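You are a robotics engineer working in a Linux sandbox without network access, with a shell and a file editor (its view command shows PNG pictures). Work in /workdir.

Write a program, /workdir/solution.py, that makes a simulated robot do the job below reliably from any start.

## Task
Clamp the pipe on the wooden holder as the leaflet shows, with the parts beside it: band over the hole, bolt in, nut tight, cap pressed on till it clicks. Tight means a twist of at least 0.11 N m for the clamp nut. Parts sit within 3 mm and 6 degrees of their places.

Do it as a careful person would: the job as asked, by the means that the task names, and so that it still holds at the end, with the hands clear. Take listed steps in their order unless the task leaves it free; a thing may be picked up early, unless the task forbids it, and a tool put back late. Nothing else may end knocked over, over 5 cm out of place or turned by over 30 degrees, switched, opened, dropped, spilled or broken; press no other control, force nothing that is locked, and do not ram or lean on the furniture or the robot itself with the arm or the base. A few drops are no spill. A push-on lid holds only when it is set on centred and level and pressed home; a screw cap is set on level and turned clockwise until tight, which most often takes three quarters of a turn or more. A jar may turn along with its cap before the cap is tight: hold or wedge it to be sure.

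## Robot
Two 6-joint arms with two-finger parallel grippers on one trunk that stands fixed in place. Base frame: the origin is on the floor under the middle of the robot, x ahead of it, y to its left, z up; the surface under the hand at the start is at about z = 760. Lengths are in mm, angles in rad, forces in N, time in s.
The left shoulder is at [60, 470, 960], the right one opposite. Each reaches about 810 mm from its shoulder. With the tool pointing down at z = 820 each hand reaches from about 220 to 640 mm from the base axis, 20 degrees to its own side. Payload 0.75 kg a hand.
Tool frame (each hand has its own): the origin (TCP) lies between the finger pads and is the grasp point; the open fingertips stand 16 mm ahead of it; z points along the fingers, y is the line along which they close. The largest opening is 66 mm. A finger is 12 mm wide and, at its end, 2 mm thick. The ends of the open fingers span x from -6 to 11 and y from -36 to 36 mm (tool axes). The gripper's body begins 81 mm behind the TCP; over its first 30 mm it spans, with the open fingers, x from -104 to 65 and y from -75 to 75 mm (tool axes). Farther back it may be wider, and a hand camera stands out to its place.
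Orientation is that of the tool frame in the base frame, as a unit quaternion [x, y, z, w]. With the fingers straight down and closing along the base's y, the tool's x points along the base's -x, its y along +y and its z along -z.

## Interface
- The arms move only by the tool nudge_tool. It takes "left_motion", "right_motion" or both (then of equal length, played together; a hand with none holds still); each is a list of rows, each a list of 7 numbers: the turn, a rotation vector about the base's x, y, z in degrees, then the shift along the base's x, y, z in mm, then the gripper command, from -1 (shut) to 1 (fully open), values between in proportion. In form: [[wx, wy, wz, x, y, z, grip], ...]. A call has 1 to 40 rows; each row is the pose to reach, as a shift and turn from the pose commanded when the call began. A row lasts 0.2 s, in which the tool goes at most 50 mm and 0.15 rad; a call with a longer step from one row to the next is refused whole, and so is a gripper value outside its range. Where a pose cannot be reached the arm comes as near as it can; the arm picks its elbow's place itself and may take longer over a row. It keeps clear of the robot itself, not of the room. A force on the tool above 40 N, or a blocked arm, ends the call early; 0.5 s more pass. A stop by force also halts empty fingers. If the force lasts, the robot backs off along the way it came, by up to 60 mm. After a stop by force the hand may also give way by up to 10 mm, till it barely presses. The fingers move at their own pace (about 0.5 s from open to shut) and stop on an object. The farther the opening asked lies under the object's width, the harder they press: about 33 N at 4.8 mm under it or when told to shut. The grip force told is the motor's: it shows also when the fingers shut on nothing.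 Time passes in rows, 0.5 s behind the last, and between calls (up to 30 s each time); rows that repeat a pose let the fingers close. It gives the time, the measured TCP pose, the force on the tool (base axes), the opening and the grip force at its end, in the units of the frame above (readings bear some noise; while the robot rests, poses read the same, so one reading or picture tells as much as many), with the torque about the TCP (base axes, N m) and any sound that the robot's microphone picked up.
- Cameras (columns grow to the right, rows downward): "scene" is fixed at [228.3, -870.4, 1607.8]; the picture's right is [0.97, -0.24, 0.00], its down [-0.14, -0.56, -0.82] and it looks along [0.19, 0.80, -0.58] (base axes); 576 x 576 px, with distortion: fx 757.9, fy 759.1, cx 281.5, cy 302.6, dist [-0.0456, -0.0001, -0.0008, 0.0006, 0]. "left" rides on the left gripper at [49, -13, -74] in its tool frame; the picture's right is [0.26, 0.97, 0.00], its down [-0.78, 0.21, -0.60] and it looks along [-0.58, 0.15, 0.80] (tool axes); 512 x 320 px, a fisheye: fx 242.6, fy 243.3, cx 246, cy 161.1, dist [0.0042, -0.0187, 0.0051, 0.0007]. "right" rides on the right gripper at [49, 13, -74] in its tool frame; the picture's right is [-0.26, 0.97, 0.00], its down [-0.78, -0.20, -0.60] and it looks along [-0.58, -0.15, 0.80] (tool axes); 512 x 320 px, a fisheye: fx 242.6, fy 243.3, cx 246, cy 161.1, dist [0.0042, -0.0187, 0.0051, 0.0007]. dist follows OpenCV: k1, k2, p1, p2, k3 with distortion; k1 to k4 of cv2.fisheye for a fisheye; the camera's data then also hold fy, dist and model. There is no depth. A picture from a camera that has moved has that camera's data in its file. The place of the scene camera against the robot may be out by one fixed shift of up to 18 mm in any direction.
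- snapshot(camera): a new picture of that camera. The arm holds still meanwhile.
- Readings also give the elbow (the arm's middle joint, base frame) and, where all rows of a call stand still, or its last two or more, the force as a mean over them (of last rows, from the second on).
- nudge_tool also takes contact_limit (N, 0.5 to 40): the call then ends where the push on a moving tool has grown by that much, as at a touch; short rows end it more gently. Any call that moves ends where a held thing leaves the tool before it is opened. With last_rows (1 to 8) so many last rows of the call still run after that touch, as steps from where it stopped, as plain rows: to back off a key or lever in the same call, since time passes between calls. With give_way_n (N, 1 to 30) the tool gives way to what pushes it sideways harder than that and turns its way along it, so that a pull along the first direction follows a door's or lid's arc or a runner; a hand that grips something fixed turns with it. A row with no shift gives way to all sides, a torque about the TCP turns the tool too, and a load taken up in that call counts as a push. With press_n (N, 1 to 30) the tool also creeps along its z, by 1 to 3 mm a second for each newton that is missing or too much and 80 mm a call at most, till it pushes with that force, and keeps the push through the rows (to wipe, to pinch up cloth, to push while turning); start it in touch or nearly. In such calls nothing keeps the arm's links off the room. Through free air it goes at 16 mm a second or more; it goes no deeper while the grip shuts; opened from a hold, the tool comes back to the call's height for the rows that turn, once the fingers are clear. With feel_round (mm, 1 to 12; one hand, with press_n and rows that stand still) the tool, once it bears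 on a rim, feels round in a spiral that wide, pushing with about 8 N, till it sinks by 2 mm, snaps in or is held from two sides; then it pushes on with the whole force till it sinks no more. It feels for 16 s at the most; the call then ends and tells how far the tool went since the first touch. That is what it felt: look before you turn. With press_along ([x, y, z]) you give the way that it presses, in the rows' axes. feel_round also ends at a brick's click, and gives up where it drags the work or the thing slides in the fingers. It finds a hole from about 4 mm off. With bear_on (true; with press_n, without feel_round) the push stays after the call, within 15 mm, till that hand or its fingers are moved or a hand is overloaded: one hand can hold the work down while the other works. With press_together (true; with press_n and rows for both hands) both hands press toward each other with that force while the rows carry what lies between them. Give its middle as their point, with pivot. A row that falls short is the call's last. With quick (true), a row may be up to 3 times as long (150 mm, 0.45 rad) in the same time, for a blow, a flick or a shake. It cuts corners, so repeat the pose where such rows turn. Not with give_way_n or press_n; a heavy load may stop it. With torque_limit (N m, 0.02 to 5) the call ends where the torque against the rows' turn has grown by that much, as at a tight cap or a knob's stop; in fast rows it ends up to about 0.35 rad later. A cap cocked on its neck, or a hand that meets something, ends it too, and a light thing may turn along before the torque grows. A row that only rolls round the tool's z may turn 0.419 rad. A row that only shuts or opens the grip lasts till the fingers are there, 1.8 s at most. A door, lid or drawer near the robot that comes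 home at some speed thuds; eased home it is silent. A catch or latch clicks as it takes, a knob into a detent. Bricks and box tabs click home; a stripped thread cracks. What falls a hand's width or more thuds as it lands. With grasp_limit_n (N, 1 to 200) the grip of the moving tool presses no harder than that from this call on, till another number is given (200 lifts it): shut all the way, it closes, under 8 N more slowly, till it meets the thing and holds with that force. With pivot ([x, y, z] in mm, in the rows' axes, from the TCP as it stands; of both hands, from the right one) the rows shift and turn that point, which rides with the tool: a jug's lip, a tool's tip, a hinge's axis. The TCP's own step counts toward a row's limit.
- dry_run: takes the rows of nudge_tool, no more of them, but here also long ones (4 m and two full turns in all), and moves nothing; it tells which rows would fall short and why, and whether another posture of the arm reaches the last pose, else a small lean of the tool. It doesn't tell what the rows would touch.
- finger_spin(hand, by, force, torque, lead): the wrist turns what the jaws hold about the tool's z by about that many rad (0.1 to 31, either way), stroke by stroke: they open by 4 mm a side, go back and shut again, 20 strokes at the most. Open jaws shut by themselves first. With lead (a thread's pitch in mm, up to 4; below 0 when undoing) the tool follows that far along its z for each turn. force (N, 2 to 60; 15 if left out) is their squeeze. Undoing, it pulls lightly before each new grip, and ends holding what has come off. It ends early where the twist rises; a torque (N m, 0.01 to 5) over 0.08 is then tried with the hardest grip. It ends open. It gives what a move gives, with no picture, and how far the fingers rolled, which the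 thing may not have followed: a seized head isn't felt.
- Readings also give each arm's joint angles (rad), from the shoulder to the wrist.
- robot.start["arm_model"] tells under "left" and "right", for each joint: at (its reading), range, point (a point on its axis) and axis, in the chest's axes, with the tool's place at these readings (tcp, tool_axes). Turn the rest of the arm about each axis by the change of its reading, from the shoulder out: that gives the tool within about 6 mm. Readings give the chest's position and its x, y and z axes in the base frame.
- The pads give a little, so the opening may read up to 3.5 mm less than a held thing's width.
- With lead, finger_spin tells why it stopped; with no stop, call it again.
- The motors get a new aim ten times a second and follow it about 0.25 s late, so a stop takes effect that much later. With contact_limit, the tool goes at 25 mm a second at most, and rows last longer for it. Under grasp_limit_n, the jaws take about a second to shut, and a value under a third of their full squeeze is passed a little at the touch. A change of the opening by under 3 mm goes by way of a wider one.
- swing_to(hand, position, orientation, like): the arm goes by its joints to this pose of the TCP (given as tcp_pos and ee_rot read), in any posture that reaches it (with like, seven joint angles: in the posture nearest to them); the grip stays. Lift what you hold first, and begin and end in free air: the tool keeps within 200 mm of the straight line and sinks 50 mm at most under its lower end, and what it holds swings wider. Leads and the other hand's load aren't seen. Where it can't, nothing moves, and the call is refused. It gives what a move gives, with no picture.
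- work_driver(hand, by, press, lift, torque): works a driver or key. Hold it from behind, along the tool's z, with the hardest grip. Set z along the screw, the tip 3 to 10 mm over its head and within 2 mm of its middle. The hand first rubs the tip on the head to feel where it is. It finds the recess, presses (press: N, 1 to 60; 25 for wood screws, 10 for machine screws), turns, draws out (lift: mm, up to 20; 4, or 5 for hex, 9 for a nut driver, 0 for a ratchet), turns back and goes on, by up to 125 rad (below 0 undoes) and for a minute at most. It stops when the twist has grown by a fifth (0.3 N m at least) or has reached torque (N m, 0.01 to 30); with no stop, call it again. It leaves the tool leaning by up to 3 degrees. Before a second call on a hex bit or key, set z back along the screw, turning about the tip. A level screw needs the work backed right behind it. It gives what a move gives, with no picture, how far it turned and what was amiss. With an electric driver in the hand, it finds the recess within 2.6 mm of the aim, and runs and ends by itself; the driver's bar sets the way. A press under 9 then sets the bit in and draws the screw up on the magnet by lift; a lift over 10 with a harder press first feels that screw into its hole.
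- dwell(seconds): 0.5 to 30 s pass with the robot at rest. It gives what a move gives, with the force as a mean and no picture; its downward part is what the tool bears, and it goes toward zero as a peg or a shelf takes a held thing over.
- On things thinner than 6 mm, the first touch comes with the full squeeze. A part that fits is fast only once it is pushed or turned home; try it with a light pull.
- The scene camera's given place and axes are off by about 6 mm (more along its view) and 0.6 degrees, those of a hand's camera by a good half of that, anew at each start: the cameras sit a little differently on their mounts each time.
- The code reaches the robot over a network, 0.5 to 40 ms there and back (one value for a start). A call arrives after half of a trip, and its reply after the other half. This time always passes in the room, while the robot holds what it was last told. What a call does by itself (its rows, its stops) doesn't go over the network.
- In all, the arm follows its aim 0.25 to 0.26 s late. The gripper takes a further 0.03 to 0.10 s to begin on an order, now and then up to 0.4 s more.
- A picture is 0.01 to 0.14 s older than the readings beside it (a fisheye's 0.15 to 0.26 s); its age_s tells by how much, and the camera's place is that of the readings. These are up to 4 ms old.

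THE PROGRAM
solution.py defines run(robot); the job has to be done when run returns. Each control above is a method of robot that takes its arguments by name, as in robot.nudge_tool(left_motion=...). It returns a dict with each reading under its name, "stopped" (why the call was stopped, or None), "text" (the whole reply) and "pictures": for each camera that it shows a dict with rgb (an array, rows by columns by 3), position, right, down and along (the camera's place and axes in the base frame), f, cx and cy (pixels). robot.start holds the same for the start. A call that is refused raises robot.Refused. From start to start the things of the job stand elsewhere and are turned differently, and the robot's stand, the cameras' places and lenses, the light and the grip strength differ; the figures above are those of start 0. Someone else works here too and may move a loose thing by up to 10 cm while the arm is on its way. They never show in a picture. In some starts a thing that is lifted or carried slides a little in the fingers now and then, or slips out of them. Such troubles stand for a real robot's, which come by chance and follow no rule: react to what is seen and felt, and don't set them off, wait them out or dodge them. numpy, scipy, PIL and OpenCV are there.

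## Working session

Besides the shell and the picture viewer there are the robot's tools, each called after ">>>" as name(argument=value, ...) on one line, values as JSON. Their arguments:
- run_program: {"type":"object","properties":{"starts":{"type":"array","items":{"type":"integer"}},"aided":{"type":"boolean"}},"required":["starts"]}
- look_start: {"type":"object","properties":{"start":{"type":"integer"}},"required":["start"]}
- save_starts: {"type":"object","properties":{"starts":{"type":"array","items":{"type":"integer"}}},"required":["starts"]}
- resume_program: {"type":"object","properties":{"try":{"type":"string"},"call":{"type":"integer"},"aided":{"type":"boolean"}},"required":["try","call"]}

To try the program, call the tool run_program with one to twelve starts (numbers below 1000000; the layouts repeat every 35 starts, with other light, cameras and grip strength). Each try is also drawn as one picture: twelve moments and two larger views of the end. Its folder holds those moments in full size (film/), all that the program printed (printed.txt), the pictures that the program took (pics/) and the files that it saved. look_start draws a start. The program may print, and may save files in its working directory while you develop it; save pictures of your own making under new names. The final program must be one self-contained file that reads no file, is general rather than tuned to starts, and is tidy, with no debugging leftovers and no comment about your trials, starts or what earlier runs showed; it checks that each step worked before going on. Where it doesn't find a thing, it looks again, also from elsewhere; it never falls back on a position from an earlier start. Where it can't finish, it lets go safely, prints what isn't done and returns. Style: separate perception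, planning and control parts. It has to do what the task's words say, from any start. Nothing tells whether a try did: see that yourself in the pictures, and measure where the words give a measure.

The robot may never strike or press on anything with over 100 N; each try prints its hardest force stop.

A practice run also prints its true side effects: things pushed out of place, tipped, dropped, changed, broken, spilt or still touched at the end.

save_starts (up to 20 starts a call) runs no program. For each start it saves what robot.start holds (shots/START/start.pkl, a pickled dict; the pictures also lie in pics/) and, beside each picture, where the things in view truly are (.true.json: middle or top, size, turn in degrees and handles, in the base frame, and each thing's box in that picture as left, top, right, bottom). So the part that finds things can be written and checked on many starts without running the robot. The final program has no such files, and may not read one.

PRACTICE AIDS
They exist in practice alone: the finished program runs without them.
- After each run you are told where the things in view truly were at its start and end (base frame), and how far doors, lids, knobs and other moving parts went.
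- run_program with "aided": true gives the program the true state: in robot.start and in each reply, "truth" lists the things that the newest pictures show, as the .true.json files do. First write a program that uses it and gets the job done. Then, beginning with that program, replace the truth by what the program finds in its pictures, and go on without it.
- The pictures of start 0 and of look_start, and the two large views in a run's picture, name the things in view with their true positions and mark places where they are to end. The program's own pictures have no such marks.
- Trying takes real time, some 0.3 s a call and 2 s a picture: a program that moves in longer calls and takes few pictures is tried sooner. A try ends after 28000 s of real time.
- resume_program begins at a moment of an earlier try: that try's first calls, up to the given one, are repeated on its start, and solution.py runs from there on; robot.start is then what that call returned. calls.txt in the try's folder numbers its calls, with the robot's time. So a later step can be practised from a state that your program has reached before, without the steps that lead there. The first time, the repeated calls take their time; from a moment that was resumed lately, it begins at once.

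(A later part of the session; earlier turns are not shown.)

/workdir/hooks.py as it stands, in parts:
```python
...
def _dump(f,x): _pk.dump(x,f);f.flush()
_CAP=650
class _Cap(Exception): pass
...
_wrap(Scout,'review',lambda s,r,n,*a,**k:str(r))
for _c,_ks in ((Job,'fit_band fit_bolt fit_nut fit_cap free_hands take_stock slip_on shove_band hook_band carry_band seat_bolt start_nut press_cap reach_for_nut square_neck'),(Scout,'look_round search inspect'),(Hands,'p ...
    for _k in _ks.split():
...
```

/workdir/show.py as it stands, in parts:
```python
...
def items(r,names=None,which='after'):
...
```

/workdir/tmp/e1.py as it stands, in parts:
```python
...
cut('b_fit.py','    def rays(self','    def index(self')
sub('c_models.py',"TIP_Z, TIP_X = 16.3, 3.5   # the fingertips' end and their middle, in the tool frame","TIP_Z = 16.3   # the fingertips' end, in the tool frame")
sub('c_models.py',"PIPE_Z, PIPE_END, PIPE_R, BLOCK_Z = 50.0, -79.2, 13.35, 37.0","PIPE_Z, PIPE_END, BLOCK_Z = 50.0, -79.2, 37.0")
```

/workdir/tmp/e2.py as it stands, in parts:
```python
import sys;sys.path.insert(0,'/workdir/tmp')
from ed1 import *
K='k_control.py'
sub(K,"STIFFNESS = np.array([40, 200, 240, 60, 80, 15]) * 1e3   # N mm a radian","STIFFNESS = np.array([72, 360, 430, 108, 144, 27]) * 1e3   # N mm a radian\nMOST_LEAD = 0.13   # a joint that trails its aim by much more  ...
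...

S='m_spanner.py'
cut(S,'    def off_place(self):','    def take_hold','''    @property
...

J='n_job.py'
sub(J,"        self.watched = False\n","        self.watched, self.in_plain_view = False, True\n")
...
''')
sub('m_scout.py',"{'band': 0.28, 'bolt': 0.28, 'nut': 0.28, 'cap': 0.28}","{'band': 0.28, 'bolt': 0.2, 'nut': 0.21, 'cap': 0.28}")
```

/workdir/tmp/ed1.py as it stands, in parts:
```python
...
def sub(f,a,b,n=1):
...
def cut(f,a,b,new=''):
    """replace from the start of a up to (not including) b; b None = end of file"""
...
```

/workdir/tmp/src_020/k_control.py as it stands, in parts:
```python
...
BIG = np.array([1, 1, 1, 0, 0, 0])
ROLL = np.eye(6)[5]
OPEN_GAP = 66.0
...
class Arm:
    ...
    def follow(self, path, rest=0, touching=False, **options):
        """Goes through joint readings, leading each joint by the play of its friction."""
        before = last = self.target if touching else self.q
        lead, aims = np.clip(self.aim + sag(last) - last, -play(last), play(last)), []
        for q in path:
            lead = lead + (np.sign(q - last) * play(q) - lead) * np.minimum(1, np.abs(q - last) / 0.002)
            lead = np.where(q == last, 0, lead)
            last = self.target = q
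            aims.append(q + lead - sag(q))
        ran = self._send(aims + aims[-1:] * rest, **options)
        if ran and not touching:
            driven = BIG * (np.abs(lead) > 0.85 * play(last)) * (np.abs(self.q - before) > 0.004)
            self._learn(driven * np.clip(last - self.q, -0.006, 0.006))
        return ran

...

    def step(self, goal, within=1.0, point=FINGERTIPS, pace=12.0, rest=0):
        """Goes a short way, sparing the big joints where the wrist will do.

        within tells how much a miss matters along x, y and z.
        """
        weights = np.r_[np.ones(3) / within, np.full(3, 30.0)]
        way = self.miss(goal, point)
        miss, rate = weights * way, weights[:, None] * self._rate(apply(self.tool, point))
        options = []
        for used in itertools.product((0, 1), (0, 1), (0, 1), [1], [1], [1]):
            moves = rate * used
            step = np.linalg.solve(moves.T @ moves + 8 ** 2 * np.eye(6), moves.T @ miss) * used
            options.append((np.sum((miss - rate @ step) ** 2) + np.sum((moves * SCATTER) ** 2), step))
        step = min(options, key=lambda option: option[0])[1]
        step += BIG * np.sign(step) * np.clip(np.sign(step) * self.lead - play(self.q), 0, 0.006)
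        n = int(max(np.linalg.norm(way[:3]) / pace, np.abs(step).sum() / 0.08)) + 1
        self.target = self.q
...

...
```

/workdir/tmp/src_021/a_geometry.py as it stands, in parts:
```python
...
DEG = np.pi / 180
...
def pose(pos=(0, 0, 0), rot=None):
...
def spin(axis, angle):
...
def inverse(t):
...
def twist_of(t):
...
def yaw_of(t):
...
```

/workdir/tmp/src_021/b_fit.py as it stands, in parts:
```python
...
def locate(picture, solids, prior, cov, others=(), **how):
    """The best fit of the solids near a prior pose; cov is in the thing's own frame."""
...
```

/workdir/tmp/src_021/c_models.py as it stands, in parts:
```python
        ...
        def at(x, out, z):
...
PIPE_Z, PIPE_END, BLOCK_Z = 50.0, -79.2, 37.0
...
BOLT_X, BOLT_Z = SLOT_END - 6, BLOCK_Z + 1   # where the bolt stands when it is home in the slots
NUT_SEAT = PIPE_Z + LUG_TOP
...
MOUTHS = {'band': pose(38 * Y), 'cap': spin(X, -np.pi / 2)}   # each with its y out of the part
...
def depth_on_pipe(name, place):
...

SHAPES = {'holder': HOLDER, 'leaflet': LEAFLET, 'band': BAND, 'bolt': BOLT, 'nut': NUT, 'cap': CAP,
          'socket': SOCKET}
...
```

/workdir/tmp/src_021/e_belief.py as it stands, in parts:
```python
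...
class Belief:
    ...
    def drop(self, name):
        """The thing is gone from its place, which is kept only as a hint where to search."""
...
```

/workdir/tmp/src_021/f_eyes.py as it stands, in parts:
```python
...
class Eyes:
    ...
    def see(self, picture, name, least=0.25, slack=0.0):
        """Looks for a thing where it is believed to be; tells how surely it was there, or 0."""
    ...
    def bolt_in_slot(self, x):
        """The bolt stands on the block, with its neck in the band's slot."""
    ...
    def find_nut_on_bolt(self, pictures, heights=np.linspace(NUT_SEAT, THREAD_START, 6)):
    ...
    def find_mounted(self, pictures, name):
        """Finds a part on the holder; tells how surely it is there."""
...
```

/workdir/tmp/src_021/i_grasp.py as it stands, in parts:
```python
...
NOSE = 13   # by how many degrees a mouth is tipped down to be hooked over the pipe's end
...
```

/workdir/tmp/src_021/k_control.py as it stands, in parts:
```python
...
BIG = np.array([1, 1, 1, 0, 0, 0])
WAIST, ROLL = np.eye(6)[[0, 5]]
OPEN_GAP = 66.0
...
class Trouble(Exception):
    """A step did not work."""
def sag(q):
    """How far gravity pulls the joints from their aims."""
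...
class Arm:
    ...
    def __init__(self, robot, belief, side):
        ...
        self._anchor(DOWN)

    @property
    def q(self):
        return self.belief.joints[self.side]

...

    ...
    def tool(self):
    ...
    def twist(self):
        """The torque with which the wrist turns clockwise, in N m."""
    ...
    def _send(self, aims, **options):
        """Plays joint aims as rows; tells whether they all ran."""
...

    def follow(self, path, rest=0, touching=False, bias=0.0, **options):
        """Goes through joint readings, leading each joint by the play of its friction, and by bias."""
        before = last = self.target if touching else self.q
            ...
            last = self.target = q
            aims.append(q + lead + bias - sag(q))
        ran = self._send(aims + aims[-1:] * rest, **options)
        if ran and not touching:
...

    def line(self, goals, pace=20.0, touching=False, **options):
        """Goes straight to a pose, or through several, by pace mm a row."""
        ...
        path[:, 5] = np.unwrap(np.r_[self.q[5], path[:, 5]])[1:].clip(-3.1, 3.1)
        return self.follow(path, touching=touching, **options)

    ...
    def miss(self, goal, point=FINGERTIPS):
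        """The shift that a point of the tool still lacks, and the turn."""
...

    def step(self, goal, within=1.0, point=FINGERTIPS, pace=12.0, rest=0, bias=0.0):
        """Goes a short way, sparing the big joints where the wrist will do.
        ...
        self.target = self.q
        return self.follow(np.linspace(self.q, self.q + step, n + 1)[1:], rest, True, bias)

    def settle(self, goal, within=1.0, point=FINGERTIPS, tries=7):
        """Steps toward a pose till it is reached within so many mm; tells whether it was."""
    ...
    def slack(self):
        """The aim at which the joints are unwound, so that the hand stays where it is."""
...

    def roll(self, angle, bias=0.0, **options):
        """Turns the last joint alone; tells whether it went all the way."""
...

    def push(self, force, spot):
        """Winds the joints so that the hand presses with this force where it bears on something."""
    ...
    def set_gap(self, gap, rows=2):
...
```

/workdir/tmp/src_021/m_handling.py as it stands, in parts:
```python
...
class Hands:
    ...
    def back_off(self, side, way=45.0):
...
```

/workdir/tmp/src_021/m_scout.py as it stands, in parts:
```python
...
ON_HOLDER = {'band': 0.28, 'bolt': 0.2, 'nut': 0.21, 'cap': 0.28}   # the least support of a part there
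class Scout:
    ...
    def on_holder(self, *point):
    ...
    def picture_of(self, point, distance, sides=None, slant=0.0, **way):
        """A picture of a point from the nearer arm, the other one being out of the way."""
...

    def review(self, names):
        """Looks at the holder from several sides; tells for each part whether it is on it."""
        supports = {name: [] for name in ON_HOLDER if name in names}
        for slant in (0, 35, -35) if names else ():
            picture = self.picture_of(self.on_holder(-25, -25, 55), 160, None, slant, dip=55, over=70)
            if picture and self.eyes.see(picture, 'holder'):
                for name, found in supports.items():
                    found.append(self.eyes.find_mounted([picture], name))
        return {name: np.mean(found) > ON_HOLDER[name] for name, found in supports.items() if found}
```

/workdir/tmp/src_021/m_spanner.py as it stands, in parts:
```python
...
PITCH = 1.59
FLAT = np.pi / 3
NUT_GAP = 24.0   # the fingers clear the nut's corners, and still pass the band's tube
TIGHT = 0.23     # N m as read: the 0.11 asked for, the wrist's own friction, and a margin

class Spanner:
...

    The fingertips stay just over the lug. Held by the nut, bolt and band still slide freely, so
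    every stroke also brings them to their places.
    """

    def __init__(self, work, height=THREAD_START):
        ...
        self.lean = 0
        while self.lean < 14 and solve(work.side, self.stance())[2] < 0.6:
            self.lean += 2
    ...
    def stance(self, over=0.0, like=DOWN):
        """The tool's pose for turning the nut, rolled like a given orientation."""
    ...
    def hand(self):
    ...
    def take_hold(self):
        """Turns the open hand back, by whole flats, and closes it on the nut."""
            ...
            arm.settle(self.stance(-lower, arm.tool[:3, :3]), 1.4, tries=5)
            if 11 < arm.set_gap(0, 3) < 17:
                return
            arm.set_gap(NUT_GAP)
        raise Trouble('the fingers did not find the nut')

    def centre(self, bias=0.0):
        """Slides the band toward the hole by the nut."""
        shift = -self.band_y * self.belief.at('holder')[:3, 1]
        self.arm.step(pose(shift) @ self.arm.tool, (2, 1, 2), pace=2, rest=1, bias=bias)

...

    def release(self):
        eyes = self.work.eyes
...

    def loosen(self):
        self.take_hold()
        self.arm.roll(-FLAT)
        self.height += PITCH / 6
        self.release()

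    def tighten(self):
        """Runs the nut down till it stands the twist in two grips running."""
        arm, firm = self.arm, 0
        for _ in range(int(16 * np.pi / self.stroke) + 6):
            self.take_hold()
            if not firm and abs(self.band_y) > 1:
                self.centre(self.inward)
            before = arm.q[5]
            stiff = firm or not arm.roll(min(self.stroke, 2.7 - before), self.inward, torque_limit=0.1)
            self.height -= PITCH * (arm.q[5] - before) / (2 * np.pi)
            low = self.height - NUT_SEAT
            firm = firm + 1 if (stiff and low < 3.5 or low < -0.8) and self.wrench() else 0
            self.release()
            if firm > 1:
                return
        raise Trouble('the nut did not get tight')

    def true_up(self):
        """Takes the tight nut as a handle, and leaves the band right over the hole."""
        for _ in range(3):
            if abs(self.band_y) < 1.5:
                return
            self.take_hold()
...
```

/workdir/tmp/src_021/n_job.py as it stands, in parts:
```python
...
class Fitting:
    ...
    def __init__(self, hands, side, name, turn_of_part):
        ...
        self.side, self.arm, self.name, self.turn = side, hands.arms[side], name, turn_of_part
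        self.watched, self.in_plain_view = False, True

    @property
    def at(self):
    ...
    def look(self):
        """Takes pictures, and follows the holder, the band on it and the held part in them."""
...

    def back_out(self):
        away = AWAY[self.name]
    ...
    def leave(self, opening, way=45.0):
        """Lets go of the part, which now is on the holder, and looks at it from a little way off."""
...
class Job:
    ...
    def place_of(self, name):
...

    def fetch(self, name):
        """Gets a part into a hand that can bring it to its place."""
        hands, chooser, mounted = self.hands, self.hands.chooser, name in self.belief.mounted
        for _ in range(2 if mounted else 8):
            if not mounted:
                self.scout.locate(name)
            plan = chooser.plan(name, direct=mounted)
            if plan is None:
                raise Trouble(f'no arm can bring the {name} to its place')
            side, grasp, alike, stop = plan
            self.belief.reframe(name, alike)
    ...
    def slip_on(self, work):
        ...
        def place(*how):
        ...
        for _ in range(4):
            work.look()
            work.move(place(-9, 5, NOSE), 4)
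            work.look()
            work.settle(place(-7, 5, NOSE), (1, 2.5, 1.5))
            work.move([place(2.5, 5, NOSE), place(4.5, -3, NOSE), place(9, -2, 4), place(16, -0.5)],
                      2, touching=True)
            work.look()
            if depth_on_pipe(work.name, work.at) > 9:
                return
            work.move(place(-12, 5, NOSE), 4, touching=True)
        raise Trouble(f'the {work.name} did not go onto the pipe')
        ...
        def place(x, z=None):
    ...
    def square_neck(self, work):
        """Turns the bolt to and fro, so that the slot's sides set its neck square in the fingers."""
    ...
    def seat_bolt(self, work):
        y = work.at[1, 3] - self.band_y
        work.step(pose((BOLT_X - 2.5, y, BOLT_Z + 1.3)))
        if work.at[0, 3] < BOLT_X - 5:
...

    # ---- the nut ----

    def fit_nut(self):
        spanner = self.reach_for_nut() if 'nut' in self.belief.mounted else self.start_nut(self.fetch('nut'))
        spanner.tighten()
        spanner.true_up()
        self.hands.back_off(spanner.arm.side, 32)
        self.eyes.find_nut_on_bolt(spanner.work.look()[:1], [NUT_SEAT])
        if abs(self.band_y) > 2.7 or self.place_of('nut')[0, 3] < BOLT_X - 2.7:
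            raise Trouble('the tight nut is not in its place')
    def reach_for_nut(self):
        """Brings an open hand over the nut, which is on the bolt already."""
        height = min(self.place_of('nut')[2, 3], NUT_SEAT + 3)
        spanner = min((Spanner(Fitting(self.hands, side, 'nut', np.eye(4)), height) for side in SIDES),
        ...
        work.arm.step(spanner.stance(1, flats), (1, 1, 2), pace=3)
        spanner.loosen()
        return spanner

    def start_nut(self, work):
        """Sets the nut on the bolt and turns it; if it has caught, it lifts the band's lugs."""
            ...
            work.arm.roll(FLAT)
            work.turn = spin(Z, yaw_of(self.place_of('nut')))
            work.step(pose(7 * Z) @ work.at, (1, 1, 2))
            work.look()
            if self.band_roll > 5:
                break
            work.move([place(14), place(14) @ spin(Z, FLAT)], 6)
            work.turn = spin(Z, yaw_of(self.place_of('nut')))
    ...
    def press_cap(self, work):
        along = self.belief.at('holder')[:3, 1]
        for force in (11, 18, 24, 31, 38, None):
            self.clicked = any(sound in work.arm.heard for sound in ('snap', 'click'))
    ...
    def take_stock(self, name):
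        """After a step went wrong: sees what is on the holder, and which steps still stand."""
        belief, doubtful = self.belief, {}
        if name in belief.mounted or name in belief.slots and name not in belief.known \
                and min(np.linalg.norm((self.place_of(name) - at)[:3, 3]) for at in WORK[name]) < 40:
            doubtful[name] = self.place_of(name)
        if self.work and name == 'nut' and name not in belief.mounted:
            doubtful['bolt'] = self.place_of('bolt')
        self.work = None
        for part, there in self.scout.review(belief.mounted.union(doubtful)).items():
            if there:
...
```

```bash
cd /workdir; cat > tmp/e3.py <<'EOF'
import sys;sys.path.insert(0,'/workdir/tmp')
from ed1 import *
f='k_control.py'
sub(f,"WAIST, ROLL = np.eye(6)[[0, 5]]","ROLL = np.eye(6)[5]")
sub(f,'''    def follow(self, path, rest=0, touching=False, bias=0.0, **options):
        """Goes through joint readings, leading each joint by the play of its friction, and by bias."""''',
'''    def follow(self, path, rest=0, touching=False):
        """Goes through joint readings, leading each joint by the play of its friction."""''')
sub(f,"aims.append(q + lead + bias - sag(q))","aims.append(q + lead - sag(q))")
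sub(f,"ran = self._send(aims + aims[-1:] * rest, **options)","ran = self._send(aims + aims[-1:] * rest)")
sub(f,"def line(self, goals, pace=20.0, touching=False, **options):","def line(self, goals, pace=20.0, rest=0, touching=False):")
sub(f,"return self.follow(path, touching=touching, **options)","return self.follow(path, rest, touching)")
sub(f,"pace=12.0, rest=0, bias=0.0):","pace=12.0, rest=0):")
sub(f,"[1:], rest, True, bias)","[1:], rest, True)")
cut(f,"    def roll(self","    def push(",'''    def roll(self, angle, unwind=True, **options):
        """Turns the last joint alone; tells whether it went all the way."""
        start = np.where(ROLL, self.aim, self.slack()) if unwind else self.aim
        self.target = self.target + angle * ROLL
        steps = np.linspace(0, angle, int(abs(angle) / 0.13) + 2)[1:]
        return self._send(start + np.outer(steps, ROLL), **options)

''')

f='m_spanner.py'
sub(f,"TIGHT = 0.23 ","TIGHT = 0.25 ")
sub(f,'''    The fingertips stay just over the lug. Held by the nut, bolt and band still slide freely, so
    every stroke also brings them to their places.
''','''    The fingertips stay just over the lug. Bolt and band slide along with the nut, so it also serves
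    as the handle by which they are kept in their places.
''')
sub(f,"[2] < 0.6:","[2] < 0.72:")
cut(f,"    @property\n    def inward","    def release(",'''    def take_hold(self, stroke=0.0):
        """Turns the open hand back for a stroke, by whole flats; tells whether it closed on the nut."""
        arm = self.arm
        arm.settle(self.stance(like=arm.tool[:3, :3]), (2.5, 2.5, 2), tries=3)
        flats = np.round((arm.q[5] + stroke / 2) / FLAT - 0.3)
        if flats:
            arm.roll(-FLAT * flats)
        for lower in (0, 1.5):
            goal = self.stance(-lower, arm.tool[:3, :3])
            if not arm.settle(goal, 1.4, tries=5) and np.linalg.norm(arm.miss(goal)[:3]) > 4:
                raise Trouble('the fingers did not get to the nut')
            gap = arm.set_gap(0, 3)
            if 11 < gap < 17:
                return
            arm.set_gap(NUT_GAP)
        if 5 < gap < 10:
            self.belief.drop('nut')
        raise Trouble('the fingers did not find the nut')

    def slide(self, axis, way):
        """Slides the nut along an axis of the holder, adding what friction kept back of the last step."""
        goal, kept_back = self.hand[axis, 3] + way, 0.0
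        for _ in range(3):
            start = self.hand[axis, 3]
            if abs(goal - start) < 0.8:
                return
            asked = goal - start + kept_back * (kept_back * (goal - start) > 0)
            self.arm.step(pose(asked * self.belief.at('holder')[:3, axis]) @ self.arm.tool,
                          (1.5, 1, 1.5), pace=2, rest=1)
            kept_back = np.clip(asked - (self.hand[axis, 3] - start), -3, 3)

    def centre(self):
        """Brings the bolt to the slot's end, and the band over the hole."""
        hole = self.hand[1, 3] - self.band_y
        if self.hand[0, 3] < BOLT_X - 1.2:
            self.slide(0, BOLT_X - self.hand[0, 3])
        if abs(hole - self.hand[1, 3]) > 1.3:
            self.slide(1, hole - self.hand[1, 3])

    def turn(self, angle, **options):
        """Turns the held nut; tells whether it went all the way."""
        before = self.arm.q[5]
        free = self.arm.roll(angle, **options)
        self.height -= PITCH * (self.arm.q[5] - before) / (2 * np.pi)
        if self.arm.gap < 11:
            raise Trouble('the fingers slipped off the nut')
        return free

    def wrench(self):
        """Turns on by small steps; tells whether the nut stood the twist."""
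        arm, gap, twists = self.arm, self.arm.gap, []
        for k in range(12):
            self.turn(1.6 * DEG, unwind=k == 0)
            twists.append(arm.twist)
            if twists[-1] > TIGHT + 0.08 or arm.gap > gap + 0.5 or arm.q[5] > 3.05:
                break
        return max(twists) > TIGHT

''')
cut(f,"    def loosen(",None,'''    def loosen(self):
        self.take_hold()
        self.turn(-FLAT)
        self.release()

    def tighten(self):
        """Runs the nut down till it stands the twist, and does so again in a fresh grip."""
        firm = False
        for _ in range(int(16 * np.pi / self.stroke) + 8):
            self.take_hold(0 if firm else self.stroke)
            if not firm:
                self.centre()
            stiff = firm or not self.turn(min(self.stroke, 2.7 - self.arm.q[5]), torque_limit=0.1)
            before, firm = firm, (stiff or self.height < NUT_SEAT - 0.8) and self.wrench()
            self.release()
            if before and firm:
                return
        raise Trouble('the nut did not get tight')

    def true_up(self):
        """Takes the tight nut as a handle, and leaves the band right over the hole."""
        for _ in range(4):
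            if abs(self.band_y) < 1.4:
                return
            self.take_hold()
            self.slide(1, -self.band_y)
            self.release()
''')

f='m_scout.py'
cut(f,"    def review(",None,'''    def review(self, names):
        """Looks at the holder from several sides; tells for each part whether it is on it."""
        supports, bolt_xs = {name: [] for name in ON_HOLDER if name in names}, []
        for slant in (0, 35, -35) if names else ():
            picture = self.picture_of(self.on_holder(-25, -25, 55), 160, None, slant, dip=55, over=70)
            if picture and self.eyes.see(picture, 'holder'):
                for name, found in supports.items():
                    found.append(self.eyes.find_mounted([picture], name))
                if 'bolt' in names:
                    bolt_xs.append(self.belief.at('bolt', 'holder')[0, 3])
        if bolt_xs:
            self.eyes.bolt_in_slot(np.median(bolt_xs))
        return {name: np.mean(np.sort(found)[-2:]) > ON_HOLDER[name] for name, found in supports.items() if found}
''')
EOF
cat tmp/r1.py | head -40
```

```text
from show import *
import copy
class A:
    def __init__(s,g): s.gap=g;s.holding=None
def eyes_of(r,which='after'):
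    B=copy.deepcopy(r['before']);return Eyes(None,B,{s:A(r['gaps'][s]) for s in SIDES}),B
for run in sys.argv[1:]:
    R=loadrun('runs/'+run,lambda r:('review' in r['where'] or 'leave' in r['where'] or r['where'][-3:-1]==['fit_nut','look']) )
    for r in R:
        T=r['truth'];H=r['H']
        if 'band' not in T or abs(T['band']['centre'][1]-H[1])>15: continue
        on=lambda n: n in T and np.linalg.norm(np.subtract(T[n]['centre'],H)[:2]-(-35,0))<20
        p=recpic(r);p.side=r['side'];E,B=eyes_of(r)
        E.see(p,'holder');out=[]
        for n in('bolt','nut'):
            if n in B.known: B.drop(n)
        for n in('band','bolt','nut'):
            out.append(E.find_mounted([p],n))
            if n=='band': roll=roll_of(B.at('band','holder'))
        print(run,r['no'],r['side'][0],[w for w in r['where'] if w in('review','fit_band','fit_bolt','fit_nut','fit_cap','seat_bolt')][-1],'bolt' if on('bolt') else '-','nut' if on('nut') else '-',np.round(out,2),'roll %.1f'%roll,'nutz %.0f'%B.at('nut','holder')[2,3])
```

```bash
cd /workdir; sed -i 's/np.mean(np.sort(found)\[-2:\])/np.median(found)/' tmp/e3.py; cat >> tmp/e3.py <<'EOF'

f='i_grasp.py'
sub(f,'''        cost = (np.maximum(0, 1.0 - q[..., 2]) / 0.3) ** 2 + (q[..., 3] / 1.2) ** 2 \\
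            + ((q[..., 5] - 0.5 * q[..., 0]) / 2.2) ** 2 + (np.maximum(0, 0.5 - q[..., 4]) / 0.2) ** 2
''','''        waist, shoulder, elbow, twist, wrist, roll = np.moveaxis(q, -1, 0)
        cost = (twist / 1.2) ** 2 + ((roll - 0.5 * waist) / 2.2) ** 2 + sum(
            np.maximum(0, over) ** 2 for over in ((shoulder - 0.95) / 0.1, (1.0 - elbow) / 0.3, (0.6 - wrist) / 0.15))
''')

f='n_job.py'
sub(f,'''        self.watched, self.in_plain_view = False, True
''','''        self.watched, self.in_plain_view = False, True
        self.grip = self.belief.at(name, side)
''')
sub(f,'''    def back_out(self):''','''    def check_grip(self):
        if np.linalg.norm(twist_of(inverse(self.grip) @ self.belief.at(self.name, self.side))[3:]) > 16 * DEG:
            raise Trouble(f'the {self.name} has swung in the fingers')

    def back_out(self):''')
cut(f,"    def fetch(self","            plan = chooser",'''    def fetch(self, name):
        """Gets a part into a hand that can bring it to its place."""
        hands, chooser = self.hands, self.hands.chooser
        for attempt in range(8):
            if attempt == 2 and name in self.belief.mounted:
                self.belief.drop(name)
            mounted = name in self.belief.mounted
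            if not mounted:
                self.scout.locate(name)
''')
sub(f,'''            work.look()
            work.settle(place(-7, 5, NOSE), (1, 2.5, 1.5))
''','''            work.look()
            work.check_grip()
            work.settle(place(-7, 5, NOSE), (1, 2.5, 1.5))
''')
sub(f,'''            if depth_on_pipe(work.name, work.at) > 9:
                return
''','''            if is_on_pipe(work.name, work.at, 9):
                return
''')
cut(f,"        work.step(pose((BOLT_X - 2.5, y","    # ---- the nut",'''        work.step(pose((BOLT_X - 6.5, y, BOLT_Z + 1.5)))
        self.square_neck(work)
        work.step(pose((BOLT_X - 2.5, y, BOLT_Z + 1.3)))
        work.step(pose((BOLT_X + 1, y, BOLT_Z + 1)))
        work.step(pose((min(BOLT_X + 0.5, work.at[0, 3] + 1), y, BOLT_Z - 0.5)), (1, 1, 1.5), 1)
        work.leave(24)
        if not self.scout.review(('band', 'bolt')).get('bolt'):
            raise Trouble('the bolt is not in the slot')
        if self.place_of('bolt')[0, 3] < BOLT_X - 5.5 or abs(self.band_y) > 6:
            raise Trouble('the bolt is not home')

''')
sub(f,'''        self.hands.back_off(spanner.arm.side, 32)
        self.eyes.find_nut_on_bolt(spanner.work.look()[:1], [NUT_SEAT])
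''','''        self.hands.back_off(spanner.arm.side)
        self.scout.review(('band', 'bolt', 'nut'))
''')
sub(f,"height = min(self.place_of('nut')[2, 3], NUT_SEAT + 3)","height = max(NUT_SEAT, self.place_of('nut')[2, 3] - 1.5)")
sub(f,'''            work.turn = spin(Z, yaw_of(self.place_of('nut')))
            work.step(pose(7 * Z) @ work.at, (1, 1, 2))
            work.look()
            if self.band_roll > 5:
                break
''','''            work.turn = pose(rot=self.place_of('nut')[:3, :3])
            work.step(pose(7 * Z) @ work.at, (1, 1, 2))
            work.look()
            if self.band_roll > 5:
                break
            work.turn = spin(Z, yaw_of(work.turn))
''')
sub(f,'''        along = self.belief.at('holder')[:3, 1]
''','''        work.look()
        if not is_on_pipe('cap', work.at, 8):
            raise Trouble('the cap is not on the pipe')
        along = self.belief.at('holder')[:3, 1]
''')
cut(f,"        belief, doubtful = self.belief, {}","        self.work = None\n        for part",'''        belief, doubtful = self.belief, {}
        if name in belief.slots and (name not in belief.known or name in belief.mounted - {'nut'}):
            doubtful[name] = self.place_of(name)
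        if self.work and name == 'nut' and name not in belief.mounted:
            doubtful['bolt'] = self.place_of('bolt')
''')
f='c_models.py'
sub(f,'''SHAPES = {''','''def is_on_pipe(name, place, depth):
    """Whether a part is in line with the pipe, and so far over its end."""
    mouth = place @ MOUTHS[name]
    return depth_on_pipe(name, place) > depth and np.hypot(mouth[0, 3], mouth[2, 3] - PIPE_Z) < 6 \\
        and mouth[1, 1] > np.cos(16 * DEG)


SHAPES = {''')
EOF
python3 tmp/e3.py && python3 build.py && python3 lint.py; ./py tmp/g1.py 2>&1 | cut -c1-230
```

```text
unused globals ['run']
unused methods []
unused attrs []
unknown attribute picture DIRECTIONS 369
unknown attribute self CELL 1175
unknown attribute self DIRECTIONS 321
unknown attribute belief argmax 445
unknown attribute self CELL 1059
unknown attribute self CELL 1060
unknown attribute self CELL 1100
unknown attribute self CELL 1131
unknown attribute self DIRECTIONS 312
unknown attribute self CELL 1132
unknown attribute picture DIRECTIONS 369
lines 2626 longest 118
 0 [517. 110.] | r22 q0.75 >[-150 -270] l42 q0.96 >[-150  150] l38 q2.04 w0.79 c2.8 | l1 q1.30 w0.95 c0.1 | l1 q0.80 w1.05 c0.0 | r5 q1.16 w1.09 c1.5 1s
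 1 [517. 110.] | r13 q1.10 >[-150 -210] l38 q1.12 w0.79 c2.8 | l2 q0.80 w1.10 c0.1 | l0 q1.14 w0.94 c0.0 | r5 q1.27 w1.09 c1.5 1s
 2 [517.  10.] | r27 q1.07 >[-150 -330] r20 q1.53 w0.82 c2.7 | r11 q1.48 w0.70 c1.3 | l3 q1.11 w0.66 c1.5 | r11 q1.14 w1.08 c1.9 1s
 3 [517. 110.] | r14 q0.95 >[-150 -240] l38 q0.89 w0.79 c2.8 | r0 q0.96 >[-180 -120] l0 q1.00 w0.76 c0.7 | l0 q1.54 w0.94 c0.0 | r5 q1.30 w1.09 c1.5 1s
 4 [567. 210.] | r49 q0.85 >[-150 -150] l38 q1.37 w0.88 c2.0 | l0 q1.56 w0.98 c0.0 | l7 q1.73 >[-150  -30] l0 q1.61 w1.07 c0.0 | l4 q1.15 >[-187   42]LYING l2 q1.88 w1.23 c0.8 2s
 5 [467.  10.] | r12 q1.63 w0.79 c2.3 | r14 q1.62 w0.74 c2.8 | r2 q1.96 w0.70 c1.1 | r11 q1.15 w1.38 c2.1 1s
 6 [467. -40.] | r12 q1.07 w1.07 c1.3 | r9 q1.87 w0.90 c0.1 | l6 q1.05 >[-180   60] r0 q1.13 w0.81 c0.4 | r10 q1.12 w1.56 c2.6 1s
 7 [467.  10.] | r14 q1.25 w0.99 c1.5 | l10 q1.01 w0.85 c0.3 | l1 q1.44 w0.71 c1.0 | r11 q1.26 w1.38 c2.1 0s
 8 [467.  60.] | r16 q0.97 w0.86 c3.1 | l1 q1.20 w0.90 c0.2 | r7 q1.30 >[-180  -90] l0 q1.06 w0.95 c0.0 | r10 q1.05 w1.30 c2.5 1s
 9 [517. 110.] | r48 q1.10 >[-150 -210] l38 q1.13 w0.79 c2.8 | l2 q0.88 w1.10 c0.1 | l1 q1.44 w1.05 c0.0 | r5 q1.16 w1.09 c1.5 1s
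10 [517. 110.] | r14 q1.02 >[ -30 -210] l44 q0.87 >[-150  150] l38 q2.04 w0.79 c2.8 | l1 q1.14 w0.95 c0.1 | r0 q1.32 >[-180 -120] l0 q1.02 w0.94 c0.0 | r5 q1.12 w1.09 c1.5 1s
11 [517. 210.] | l33 q0.81 w1.10 c1.3 | l0 q1.71 w1.28 c0.0 | l0 q1.35 w1.36 c0.0 | r11 q1.09 >[-166 -180]LYING l15 q1.05 w1.14 c1.1 1s
12 [517.  60.] | r27 q1.13 >[-150 -330] r22 q1.42 w0.70 c6.0 | r0 q1.65 >[-180 -120] l10 q1.04 w0.93 c0.1 | l1 q0.93 w0.75 c0.7 | r11 q1.18 w1.11 c2.1 1s
13 [467.  60.] | r20 q1.30 w0.89 c2.1 | r0 q1.19 >[-150  -90] l1 q1.03 w0.90 c0.2 | l0 q1.44 w0.95 c0.0 | r11 q1.15 w1.22 c2.0 1s
14 [517. 210.] | l35 q0.83 w1.29 c2.5 | l0 q1.34 w1.28 c0.0 | l0 q1.55 w1.36 c0.0 | l11 q1.18 >[-187   42]LYING l2 q2.05 w1.22 c0.7 1s
15 [467.  10.] | r12 q1.97 w0.79 c2.3 | l10 q1.26 w0.85 c0.3 | l1 q1.20 w0.71 c1.0 | r11 q1.69 w1.38 c2.1 0s
16 [517. 110.] | r29 q1.02 >[-150  -30] l38 q1.84 w0.79 c2.8 | l1 q0.94 w0.95 c0.1 | l0 q1.82 w0.94 c0.0 | r5 q1.24 w1.09 c1.5 1s
17 [517.  60.] | r12 q1.06 >[-120 -360] r22 q1.25 w0.70 c6.0 | l10 q1.31 w0.93 c0.1 | l1 q1.52 w0.75 c0.7 | r11 q1.24 w1.11 c2.1 2s
18 [467. 110.] | r29 q0.93 >[ -30 -210] l36 q0.82 w0.97 c1.4 | l0 q0.97 w1.08 c0.0 | l0 q1.74 w1.22 c0.0 | r11 q1.17 w1.19 c2.2 1s
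19 [467.  10.] | r15 q1.55 w0.97 c1.4 | r10 q1.95 w0.75 c0.7 | r2 q1.51 w0.70 c1.1 | r11 q1.41 w1.38 c2.1 0s
21 [517.  60.] | r22 q1.02 w0.70 c6.0 | l6 q0.79 w0.90 c0.3 | r0 q1.23 >[-180  -90] l1 q0.93 w0.75 c0.7 | r11 q1.30 w1.11 c2.1 1s
22 [517. 160.] | r18 q1.06 >[-150 -300] l36 q0.82 w0.85 c2.1 | l1 q0.84 w1.21 c0.0 | l0 q0.88 w1.18 c0.0 | r5 q1.00 w0.80 c4.1 1s
23 [517.  60.] | r22 q1.75 w0.70 c6.0 | l2 q1.16 w0.75 c2.1 | l1 q1.75 w0.75 c0.7 | r5 q1.15 w1.10 c1.5 1s
24 [517. 110.] | r48 q1.09 >[-150   30] l38 q1.85 w0.79 c2.8 | r0 q1.10 >[-180 -120] l0 q1.00 w0.76 c0.7 | l0 q1.02 w0.94 c0.0 | r5 q1.28 w1.09 c1.5 1s
25 [567. 160.] | r22 q0.91 >[ -30 -210] l40 q0.66 w0.91 c3.1 | l1 q1.10 w0.92 c0.1 | l0 q1.69 w0.85 c0.3 | l4 q1.29 >[-162  143]LYING l2 q1.92 w0.98 c0.8 2s
26 [517. 110.] | r20 q0.95 >[ -30 -210] l44 q0.87 >[-150  120] l38 q1.94 w0.79 c2.8 | l1 q1.19 w0.95 c0.1 | l0 q1.03 w0.94 c0.0 | r5 q1.15 w1.09 c1.5 1s
27 [517. 160.] | r20 q0.87 >[-150 -240] l38 q1.00 w1.05 c1.7 | l0 q1.60 w1.07 c0.0 | l0 q1.28 w1.18 c0.0 | r5 q1.14 w0.80 c4.1 1s
28 [467.  60.] | r20 q1.21 w0.89 c2.1 | r0 q1.15 >[-180  -30] l1 q1.47 w0.90 c0.2 | l0 q0.91 w0.95 c0.0 | r11 q1.21 w1.22 c2.0 1s
29 [517. 110.] | r9 q1.06 >[-150 -300] l49 q0.93 >[-150  150] l38 q2.26 w0.79 c2.8 | l13 q0.77 w0.99 c0.2 | l0 q1.58 w0.94 c0.0 | r5 q1.28 w1.09 c1.5 1s
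30 [517. 110.] | r9 q1.01 >[-150 -150] l38 q1.46 w0.79 c2.8 | l0 q1.54 w0.76 c0.7 | l0 q1.31 w0.94 c0.0 | r5 q1.28 w1.09 c1.5 1s
31 [467.  10.] | r14 q1.28 w0.99 c1.5 | r10 q2.11 w0.75 c0.7 | l1 q1.43 w0.71 c1.0 | r11 q1.70 w1.38 c2.1 0s
32 [467. 110.] | r9 q1.09 >[-150 -150] l33 q1.11 w0.94 c1.4 | l0 q1.43 w1.08 c0.0 | l0 q1.13 w1.22 c0.0 | r5 q1.31 w1.18 c1.5 1s
33 [467. -40.] | r10 q1.00 w1.20 c2.6 | r9 q1.85 w0.90 c0.1 | r0 q0.99 w0.81 c0.4 | r11 q1.21 w1.50 c2.1 0s
34 [517. 210.] | l31 q0.79 w0.89 c1.5 | l0 q1.61 w1.28 c0.0 | l0 q1.11 w1.36 c0.0 | r11 q1.23 >[-166 -180]LYING l15 q1.05 w1.14 c1.1 1s
```

```bash
cd /workdir; cat > tmp/e4.py <<'EOF'
import sys;sys.path.insert(0,'/workdir/tmp')
from ed1 import *
f='m_spanner.py'
sub(f,"    def take_hold(self, stroke=0.0):","    def feel_for_nut(self, stroke=0.0):")
sub(f,'''            gap = arm.set_gap(0, 3)
            if 11 < gap < 17:
                return
            arm.set_gap(NUT_GAP)
        if 5 < gap < 10:
            self.belief.drop('nut')
        raise Trouble('the fingers did not find the nut')
''','''            if 11 < arm.set_gap(0, 3) < 17:
                return True
            arm.set_gap(NUT_GAP)
        return False

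    def take_hold(self, stroke=0.0):
        if not self.feel_for_nut(stroke):
            raise Trouble('the fingers did not find the nut')
''')
sub(f,'''    def loosen(self):
        self.take_hold()
        self.turn(-FLAT)
        self.release()

''','')
f='n_job.py'
sub(f,'''        spanner = self.reach_for_nut() if 'nut' in self.belief.mounted else self.start_nut(self.fetch('nut'))
''','''        spanner = self.reach_for_nut() if 'nut' in self.belief.mounted else None
        spanner = spanner or self.start_nut(self.fetch('nut'))
''')
sub(f,'''"""Brings an open hand over the nut, which is on the bolt already."""''','''"""Goes back to a nut that is on the bolt, and loosens it a little; None if it is not there."""''')
sub(f,'''        spanner.loosen()
        return spanner
''','''        if not spanner.feel_for_nut():
            self.belief.drop('nut')
            self.hands.back_off(work.side)
            return None
        spanner.turn(-FLAT)
        spanner.release()
        return spanner
''')
EOF
python3 tmp/e4.py; sed -i "s/(Spanner,'tighten wrench true_up loosen')/(Spanner,'tighten wrench true_up centre')/; s/^_CAP=650/_CAP=800/" hooks.py; python3 build.py hooks.py && python3 lint.py | grep -v "unknown attribute"
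```

```text
unused globals ['run']
unused methods []
unused attrs []
lines 2628 longest 118
```

>>> run_program(starts=[2,25,11,34,5,12], aided=true)

```text
start 2: the program ran to its end; ended at 2110 s after 800 calls; force stops 0; side effects: none; picture: runs/022_start2/film.png
truly, at the start (base frame, mm): steel band clamp middle [517.0, -202.0, 773.0], turned -128.0 degrees; short carriage bolt middle [435.0, -69.0, 775.0], turned 64.0 degrees; clamp nut middle [357.0, -28.0, 764.0], turned -120.0 degrees; white end cap middle [369.0, -178.0, 773.0], turned -124.0 degrees; tall socket middle [382.0, 36.0, 792.0], turned -97.0 degrees; clamp leaflet middle [676.0, 50.0, 854.0], turned -99.0 degrees; spare repair clamp sprung half middle [426.0, -681.0, 990.0], turned to 16.4 degrees (shut 0.0, open 60.0); spare repair clamp middle [420.0, -682.0, 965.0], turned -80.0 degrees
truly, at the end (base frame, mm): steel band clamp middle [500.0, 2.0, 811.0], turned -90.0 degrees; short carriage bolt middle [479.0, 2.0, 813.0], turned -96.0 degrees; clamp nut middle [487.0, 2.0, 827.0], turned -24.0 degrees; white end cap middle [369.0, -178.0, 773.0], turned -124.0 degrees; clamp leaflet middle [676.0, 50.0, 854.0], turned -99.0 degrees; green water hose middle [884.0, -268.0, 785.0]; tall socket middle [382.0, 36.0, 792.0], turned -97.0 degrees; steel parts dish middle [620.0, -690.0, 981.0], turned -90.0 degrees
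truly, parts that move: spare repair clamp sprung half turns from 0 (shut) to 60 (open) degrees: 16.4 at the start, 16.4 to 16.4 on the way, 16.4 at the end; hose connector release collar slides from 0 (shut) to 4 (open) mm: -0 at the start, -0 to -0 on the way, -0 at the end; blue bleed cock turns from 0 (shut) to 90 (open) degrees: 0 at the start, 0 to 0 on the way, 0 at the end

start 25: the program ran to its end; ended at 1141 s after 581 calls; force stops 0; side effects: none; picture: runs/022_start25/film.png
truly, at the start (base frame, mm): steel band clamp middle [617.0, -82.0, 773.0], turned -95.0 degrees; short carriage bolt middle [433.0, 43.0, 775.0], turned -49.0 degrees; clamp nut middle [419.0, 207.0, 764.0], turned 74.0 degrees; white end cap middle [430.0, -40.0, 773.0], turned 104.0 degrees; tall socket middle [459.0, 220.0, 792.0], turned -104.0 degrees
truly, at the end (base frame, mm): steel band clamp middle [550.0, 161.0, 810.0], turned 90.0 degrees; short carriage bolt middle [532.0, 160.0, 813.0], turned -1.0 degrees; clamp nut middle [532.0, 160.0, 821.0], turned 62.0 degrees; white end cap middle [566.0, 86.0, 810.0], turned 0.0 degrees; spare repair clamp sprung half middle [476.0, -531.0, 990.0], turned to 16.4 degrees (shut 0.0, open 60.0); spare repair clamp middle [470.0, -532.0, 965.0], turned -80.0 degrees; tall socket middle [459.0, 220.0, 792.0], turned -104.0 degrees; carriage bolt middle [440.0, -647.0, 968.0], turned 120.0 degrees; steel parts dish middle [670.0, -540.0, 981.0], turned -90.0 degrees; small 7/16 inch socket middle [550.0, -680.0, 974.0], turned -90.0 degrees
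truly, parts that move: spare repair clamp sprung half turns from 0 (shut) to 60 (open) degrees: 16.4 at the start, 16.4 to 16.4 on the way, 16.4 at the end; blue bleed cock turns from 0 (shut) to 90 (open) degrees: 0 at the start, 0 to 0 on the way, 0 at the end

start 11: the program crashed; ended at 1301 s after 589 calls; force stops 0; side effects: none; picture: runs/022_start11/film.png
truly, at the start (base frame, mm): steel band clamp middle [471.0, 38.0, 773.0], turned -128.0 degrees; short carriage bolt middle [358.0, 150.0, 775.0], turned -4.0 degrees; clamp nut middle [429.0, 122.0, 764.0], turned 89.0 degrees; white end cap middle [368.0, -101.0, 773.0], turned -91.0 degrees; tall socket middle [444.0, 256.0, 792.0], turned -112.0 degrees; clamp leaflet middle [679.0, 332.0, 854.0], turned -91.0 degrees
truly, at the end (base frame, mm): steel band clamp middle [502.0, 166.0, 802.0], turned -90.0 degrees; short carriage bolt middle [483.0, 166.0, 794.0], turned -8.0 degrees; clamp nut middle [479.0, 166.0, 801.0], turned 56.0 degrees; white end cap middle [368.0, -101.0, 773.0], turned -91.0 degrees; tall socket middle [444.0, 256.0, 792.0], turned -112.0 degrees; spare repair clamp sprung half middle [426.0, -481.0, 990.0], turned to 16.4 degrees (shut 0.0, open 60.0); spare repair clamp middle [420.0, -482.0, 965.0], turned -80.0 degrees; clamp leaflet middle [679.0, 332.0, 854.0], turned -91.0 degrees; small 7/16 inch socket middle [500.0, -630.0, 974.0], turned -90.0 degrees; steel parts dish middle [620.0, -490.0, 981.0], turned -90.0 degrees; large 3/4 inch socket middle [500.0, -690.0, 974.0], turned -50.0 degrees; top tool cabinet drawer middle [406.0, -720.0, 872.0], slid to 0.0 (shut 0.0, open 375.0)
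truly, parts that move: top tool cabinet drawer slides from 0 (shut) to 375 (open) mm: 0 at the start, 0 to 0 on the way, 0 at the end; spare repair clamp sprung half turns from 0 (shut) to 60 (open) degrees: 16.4 at the start, 16.4 to 16.4 on the way, 16.4 at the end; red supply valve lever turns from 0 (shut) to 90 (open) degrees: 0 at the start, 0 to 0 on the way, 0 at the end; hose connector release collar slides from 0 (shut) to 4 (open) mm: -0 at the start, -0 to -0 on the way, -0 at the end
Traceback (most recent call last):
  File "solution.py", line 2732, in run
    try: _run0(_Robot(robot))
         ~~~~~^^^^^^^^^^^^^^^
  File "solution.py", line 2628, in run
    Job(robot).run()
    ~~~~~~~~~~~~~~^^
  File "solution.py", line 2606, in run
    self.take_stock(failed)
    ~~~~~~~~~~~~~~~^^^^^^^^
  File "solution.py", line 2709, in g
    n=_D['calls'];r=f(self,*a,**kw);t=show and show(self,r,_D['calls']-n,*a,**kw)
                    ~^^^^^^^^^^^^^^
  File "solution.py", line 2581, in take_stock
    for part, there in self.scout.review(belief.mounted.union(doubtful)).items():
                       ~~~~~~~~~~~~~~~~~^^^^^^^^^^^^^^^^^^^^^^^^^^^^^^^^
  File "solution.py", line 2709, in g
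    n=_D['calls'];r=f(self,*a,**kw);t=show and show(self,r,_D['calls']-n,*a,**kw)
                    ~^^^^^^^^^^^^^^
  File "solution.py", line 2033, in review
    found.append(self.eyes.find_mounted([picture], name))
                 ~~~~~~~~~~~~~~~~~~~~~~^^^^^^^^^^^^^^^^^
  File "solution.py", line 1008, in find_mounted
    return {'band': self.find_band_on_pipe, 'bolt': self.find_bolt_in_slot,
           ~~~~~~~~~~~~~~~~~~~~~~~~~~~~~~~~~~~~~~~~~~~~~~~~~~~~~~~~~~~~~~~~
  File "solution.py", line 996, in find_nut_on_bolt
    at = self.best_place(pictures, 'nut', places, np.outer(shifts, X), 0.04 * np.abs(shifts))
  File "solution.py", line 966, in best_place
    place, shift = np.unravel_index(scores.argmax(), scores.shape)
                                    ~~~~~~~~~~~~~^^
ValueError: attempt to get argmax of an empty sequence

start 34: the program ran to its end; ended at 778 s after 388 calls; force stops 0; side effects: none; picture: runs/022_start34/film.png
truly, at the start (base frame, mm): steel band clamp middle [496.0, 59.0, 773.0], turned -100.0 degrees; short carriage bolt middle [406.0, 171.0, 775.0], turned -19.0 degrees; clamp nut middle [424.0, 66.0, 764.0], turned 89.0 degrees; white end cap middle [405.0, -132.0, 773.0], turned -93.0 degrees; tall socket middle [436.0, 363.0, 792.0], turned -112.0 degrees; spare repair clamp sprung half middle [426.0, -481.0, 990.0], turned to 16.4 degrees (shut 0.0, open 60.0); spare repair clamp middle [420.0, -482.0, 965.0], turned -80.0 degrees; clamp leaflet middle [674.0, 138.0, 854.0], turned -92.0 degrees
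truly, at the end (base frame, mm): steel band clamp middle [500.0, 210.0, 810.0], turned -90.0 degrees; short carriage bolt middle [481.0, 210.0, 813.0], turned -6.0 degrees; clamp nut middle [481.0, 210.0, 821.0], turned 50.0 degrees; white end cap middle [516.0, 136.0, 810.0], turned 0.0 degrees; spare repair clamp sprung half middle [426.0, -481.0, 990.0], turned to 16.4 degrees (shut 0.0, open 60.0); spare repair clamp middle [420.0, -482.0, 965.0], turned -80.0 degrees; tall socket middle [436.0, 363.0, 792.0], turned -112.0 degrees; carriage bolt middle [390.0, -597.0, 968.0], turned 120.0 degrees; small 7/16 inch socket middle [500.0, -630.0, 974.0], turned -90.0 degrees; steel parts dish middle [620.0, -490.0, 981.0], turned -90.0 degrees; large 3/4 inch socket middle [500.0, -690.0, 974.0], turned -50.0 degrees; top tool cabinet drawer middle [406.0, -720.0, 872.0], slid to 0.0 (shut 0.0, open 375.0)
truly, parts that move: spare repair clamp sprung half turns from 0 (shut) to 60 (open) degrees: 16.4 at the start, 16.4 to 16.4 on the way, 16.4 at the end; top tool cabinet drawer slides from 0 (shut) to 375 (open) mm: 0 at the start, 0 to 0 on the way, 0 at the end; hose connector release collar slides from 0 (shut) to 4 (open) mm: -0 at the start, -0 to -0 on the way, -0 at the end

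start 5: the program ran to its end; ended at 1068 s after 572 calls; force stops 1, the hardest at 40 N; side effects: none; picture: runs/022_start5/film.png
truly, at the start (base frame, mm): steel band clamp middle [486.0, -145.0, 773.0], turned -110.0 degrees; short carriage bolt middle [389.0, -84.0, 775.0], turned 154.0 degrees; clamp nut middle [299.0, -135.0, 764.0], turned -53.0 degrees; white end cap middle [417.0, -271.0, 773.0], turned 161.0 degrees; tall socket middle [385.0, -18.0, 792.0], turned -80.0 degrees; clamp leaflet middle [633.0, -19.0, 854.0], turned -91.0 degrees
truly, at the end (base frame, mm): steel band clamp middle [450.0, 10.0, 810.0], turned -90.0 degrees; short carriage bolt middle [432.0, 10.0, 813.0], turned 176.0 degrees; clamp nut middle [432.0, 10.0, 821.0], turned -65.0 degrees; white end cap middle [466.0, -64.0, 810.0], turned 180.0 degrees; spare repair clamp sprung half middle [376.0, -681.0, 990.0], turned to 16.4 degrees (shut 0.0, open 60.0); spare repair clamp middle [370.0, -682.0, 965.0], turned -80.0 degrees; tall socket middle [385.0, -18.0, 792.0], turned -80.0 degrees
truly, parts that move: spare repair clamp sprung half turns from 0 (shut) to 60 (open) degrees: 16.4 at the start, 16.4 to 16.4 on the way, 16.4 at the end; blue bleed cock turns from 0 (shut) to 90 (open) degrees: 0 at the start, 0 to 0 on the way, 0 at the end

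start 12: the program ran to its end; ended at 1231 s after 602 calls; force stops 2, the hardest at 40 N; side effects: none; picture: runs/022_start12/film.png
truly, at the start (base frame, mm): steel band clamp middle [453.0, -127.0, 773.0], turned -118.0 degrees; short carriage bolt middle [363.0, -140.0, 775.0], turned 133.0 degrees; clamp nut middle [392.0, -3.0, 764.0], turned -109.0 degrees; white end cap middle [504.0, -221.0, 773.0], turned 3.0 degrees; tall socket middle [394.0, 65.0, 792.0], turned -120.0 degrees; clamp leaflet middle [681.0, 60.0, 854.0], turned -88.0 degrees; spare repair clamp sprung half middle [426.0, -631.0, 990.0], turned to 16.4 degrees (shut 0.0, open 60.0); spare repair clamp middle [420.0, -632.0, 965.0], turned -80.0 degrees
truly, at the end (base frame, mm): steel band clamp middle [500.0, 61.0, 810.0], turned -90.0 degrees; short carriage bolt middle [481.0, 61.0, 813.0], turned -7.0 degrees; clamp nut middle [481.0, 61.0, 821.0], turned 161.0 degrees; white end cap middle [516.0, -14.0, 810.0], turned 180.0 degrees; spare repair clamp sprung half middle [426.0, -631.0, 990.0], turned to 16.4 degrees (shut 0.0, open 60.0); tall socket middle [394.0, 65.0, 792.0], turned -120.0 degrees; carriage bolt middle [389.0, -747.0, 968.0], turned 120.0 degrees
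truly, parts that move: spare repair clamp sprung half turns from 0 (shut) to 60 (open) degrees: 16.4 at the start, 16.4 to 16.4 on the way, 16.4 at the end
```

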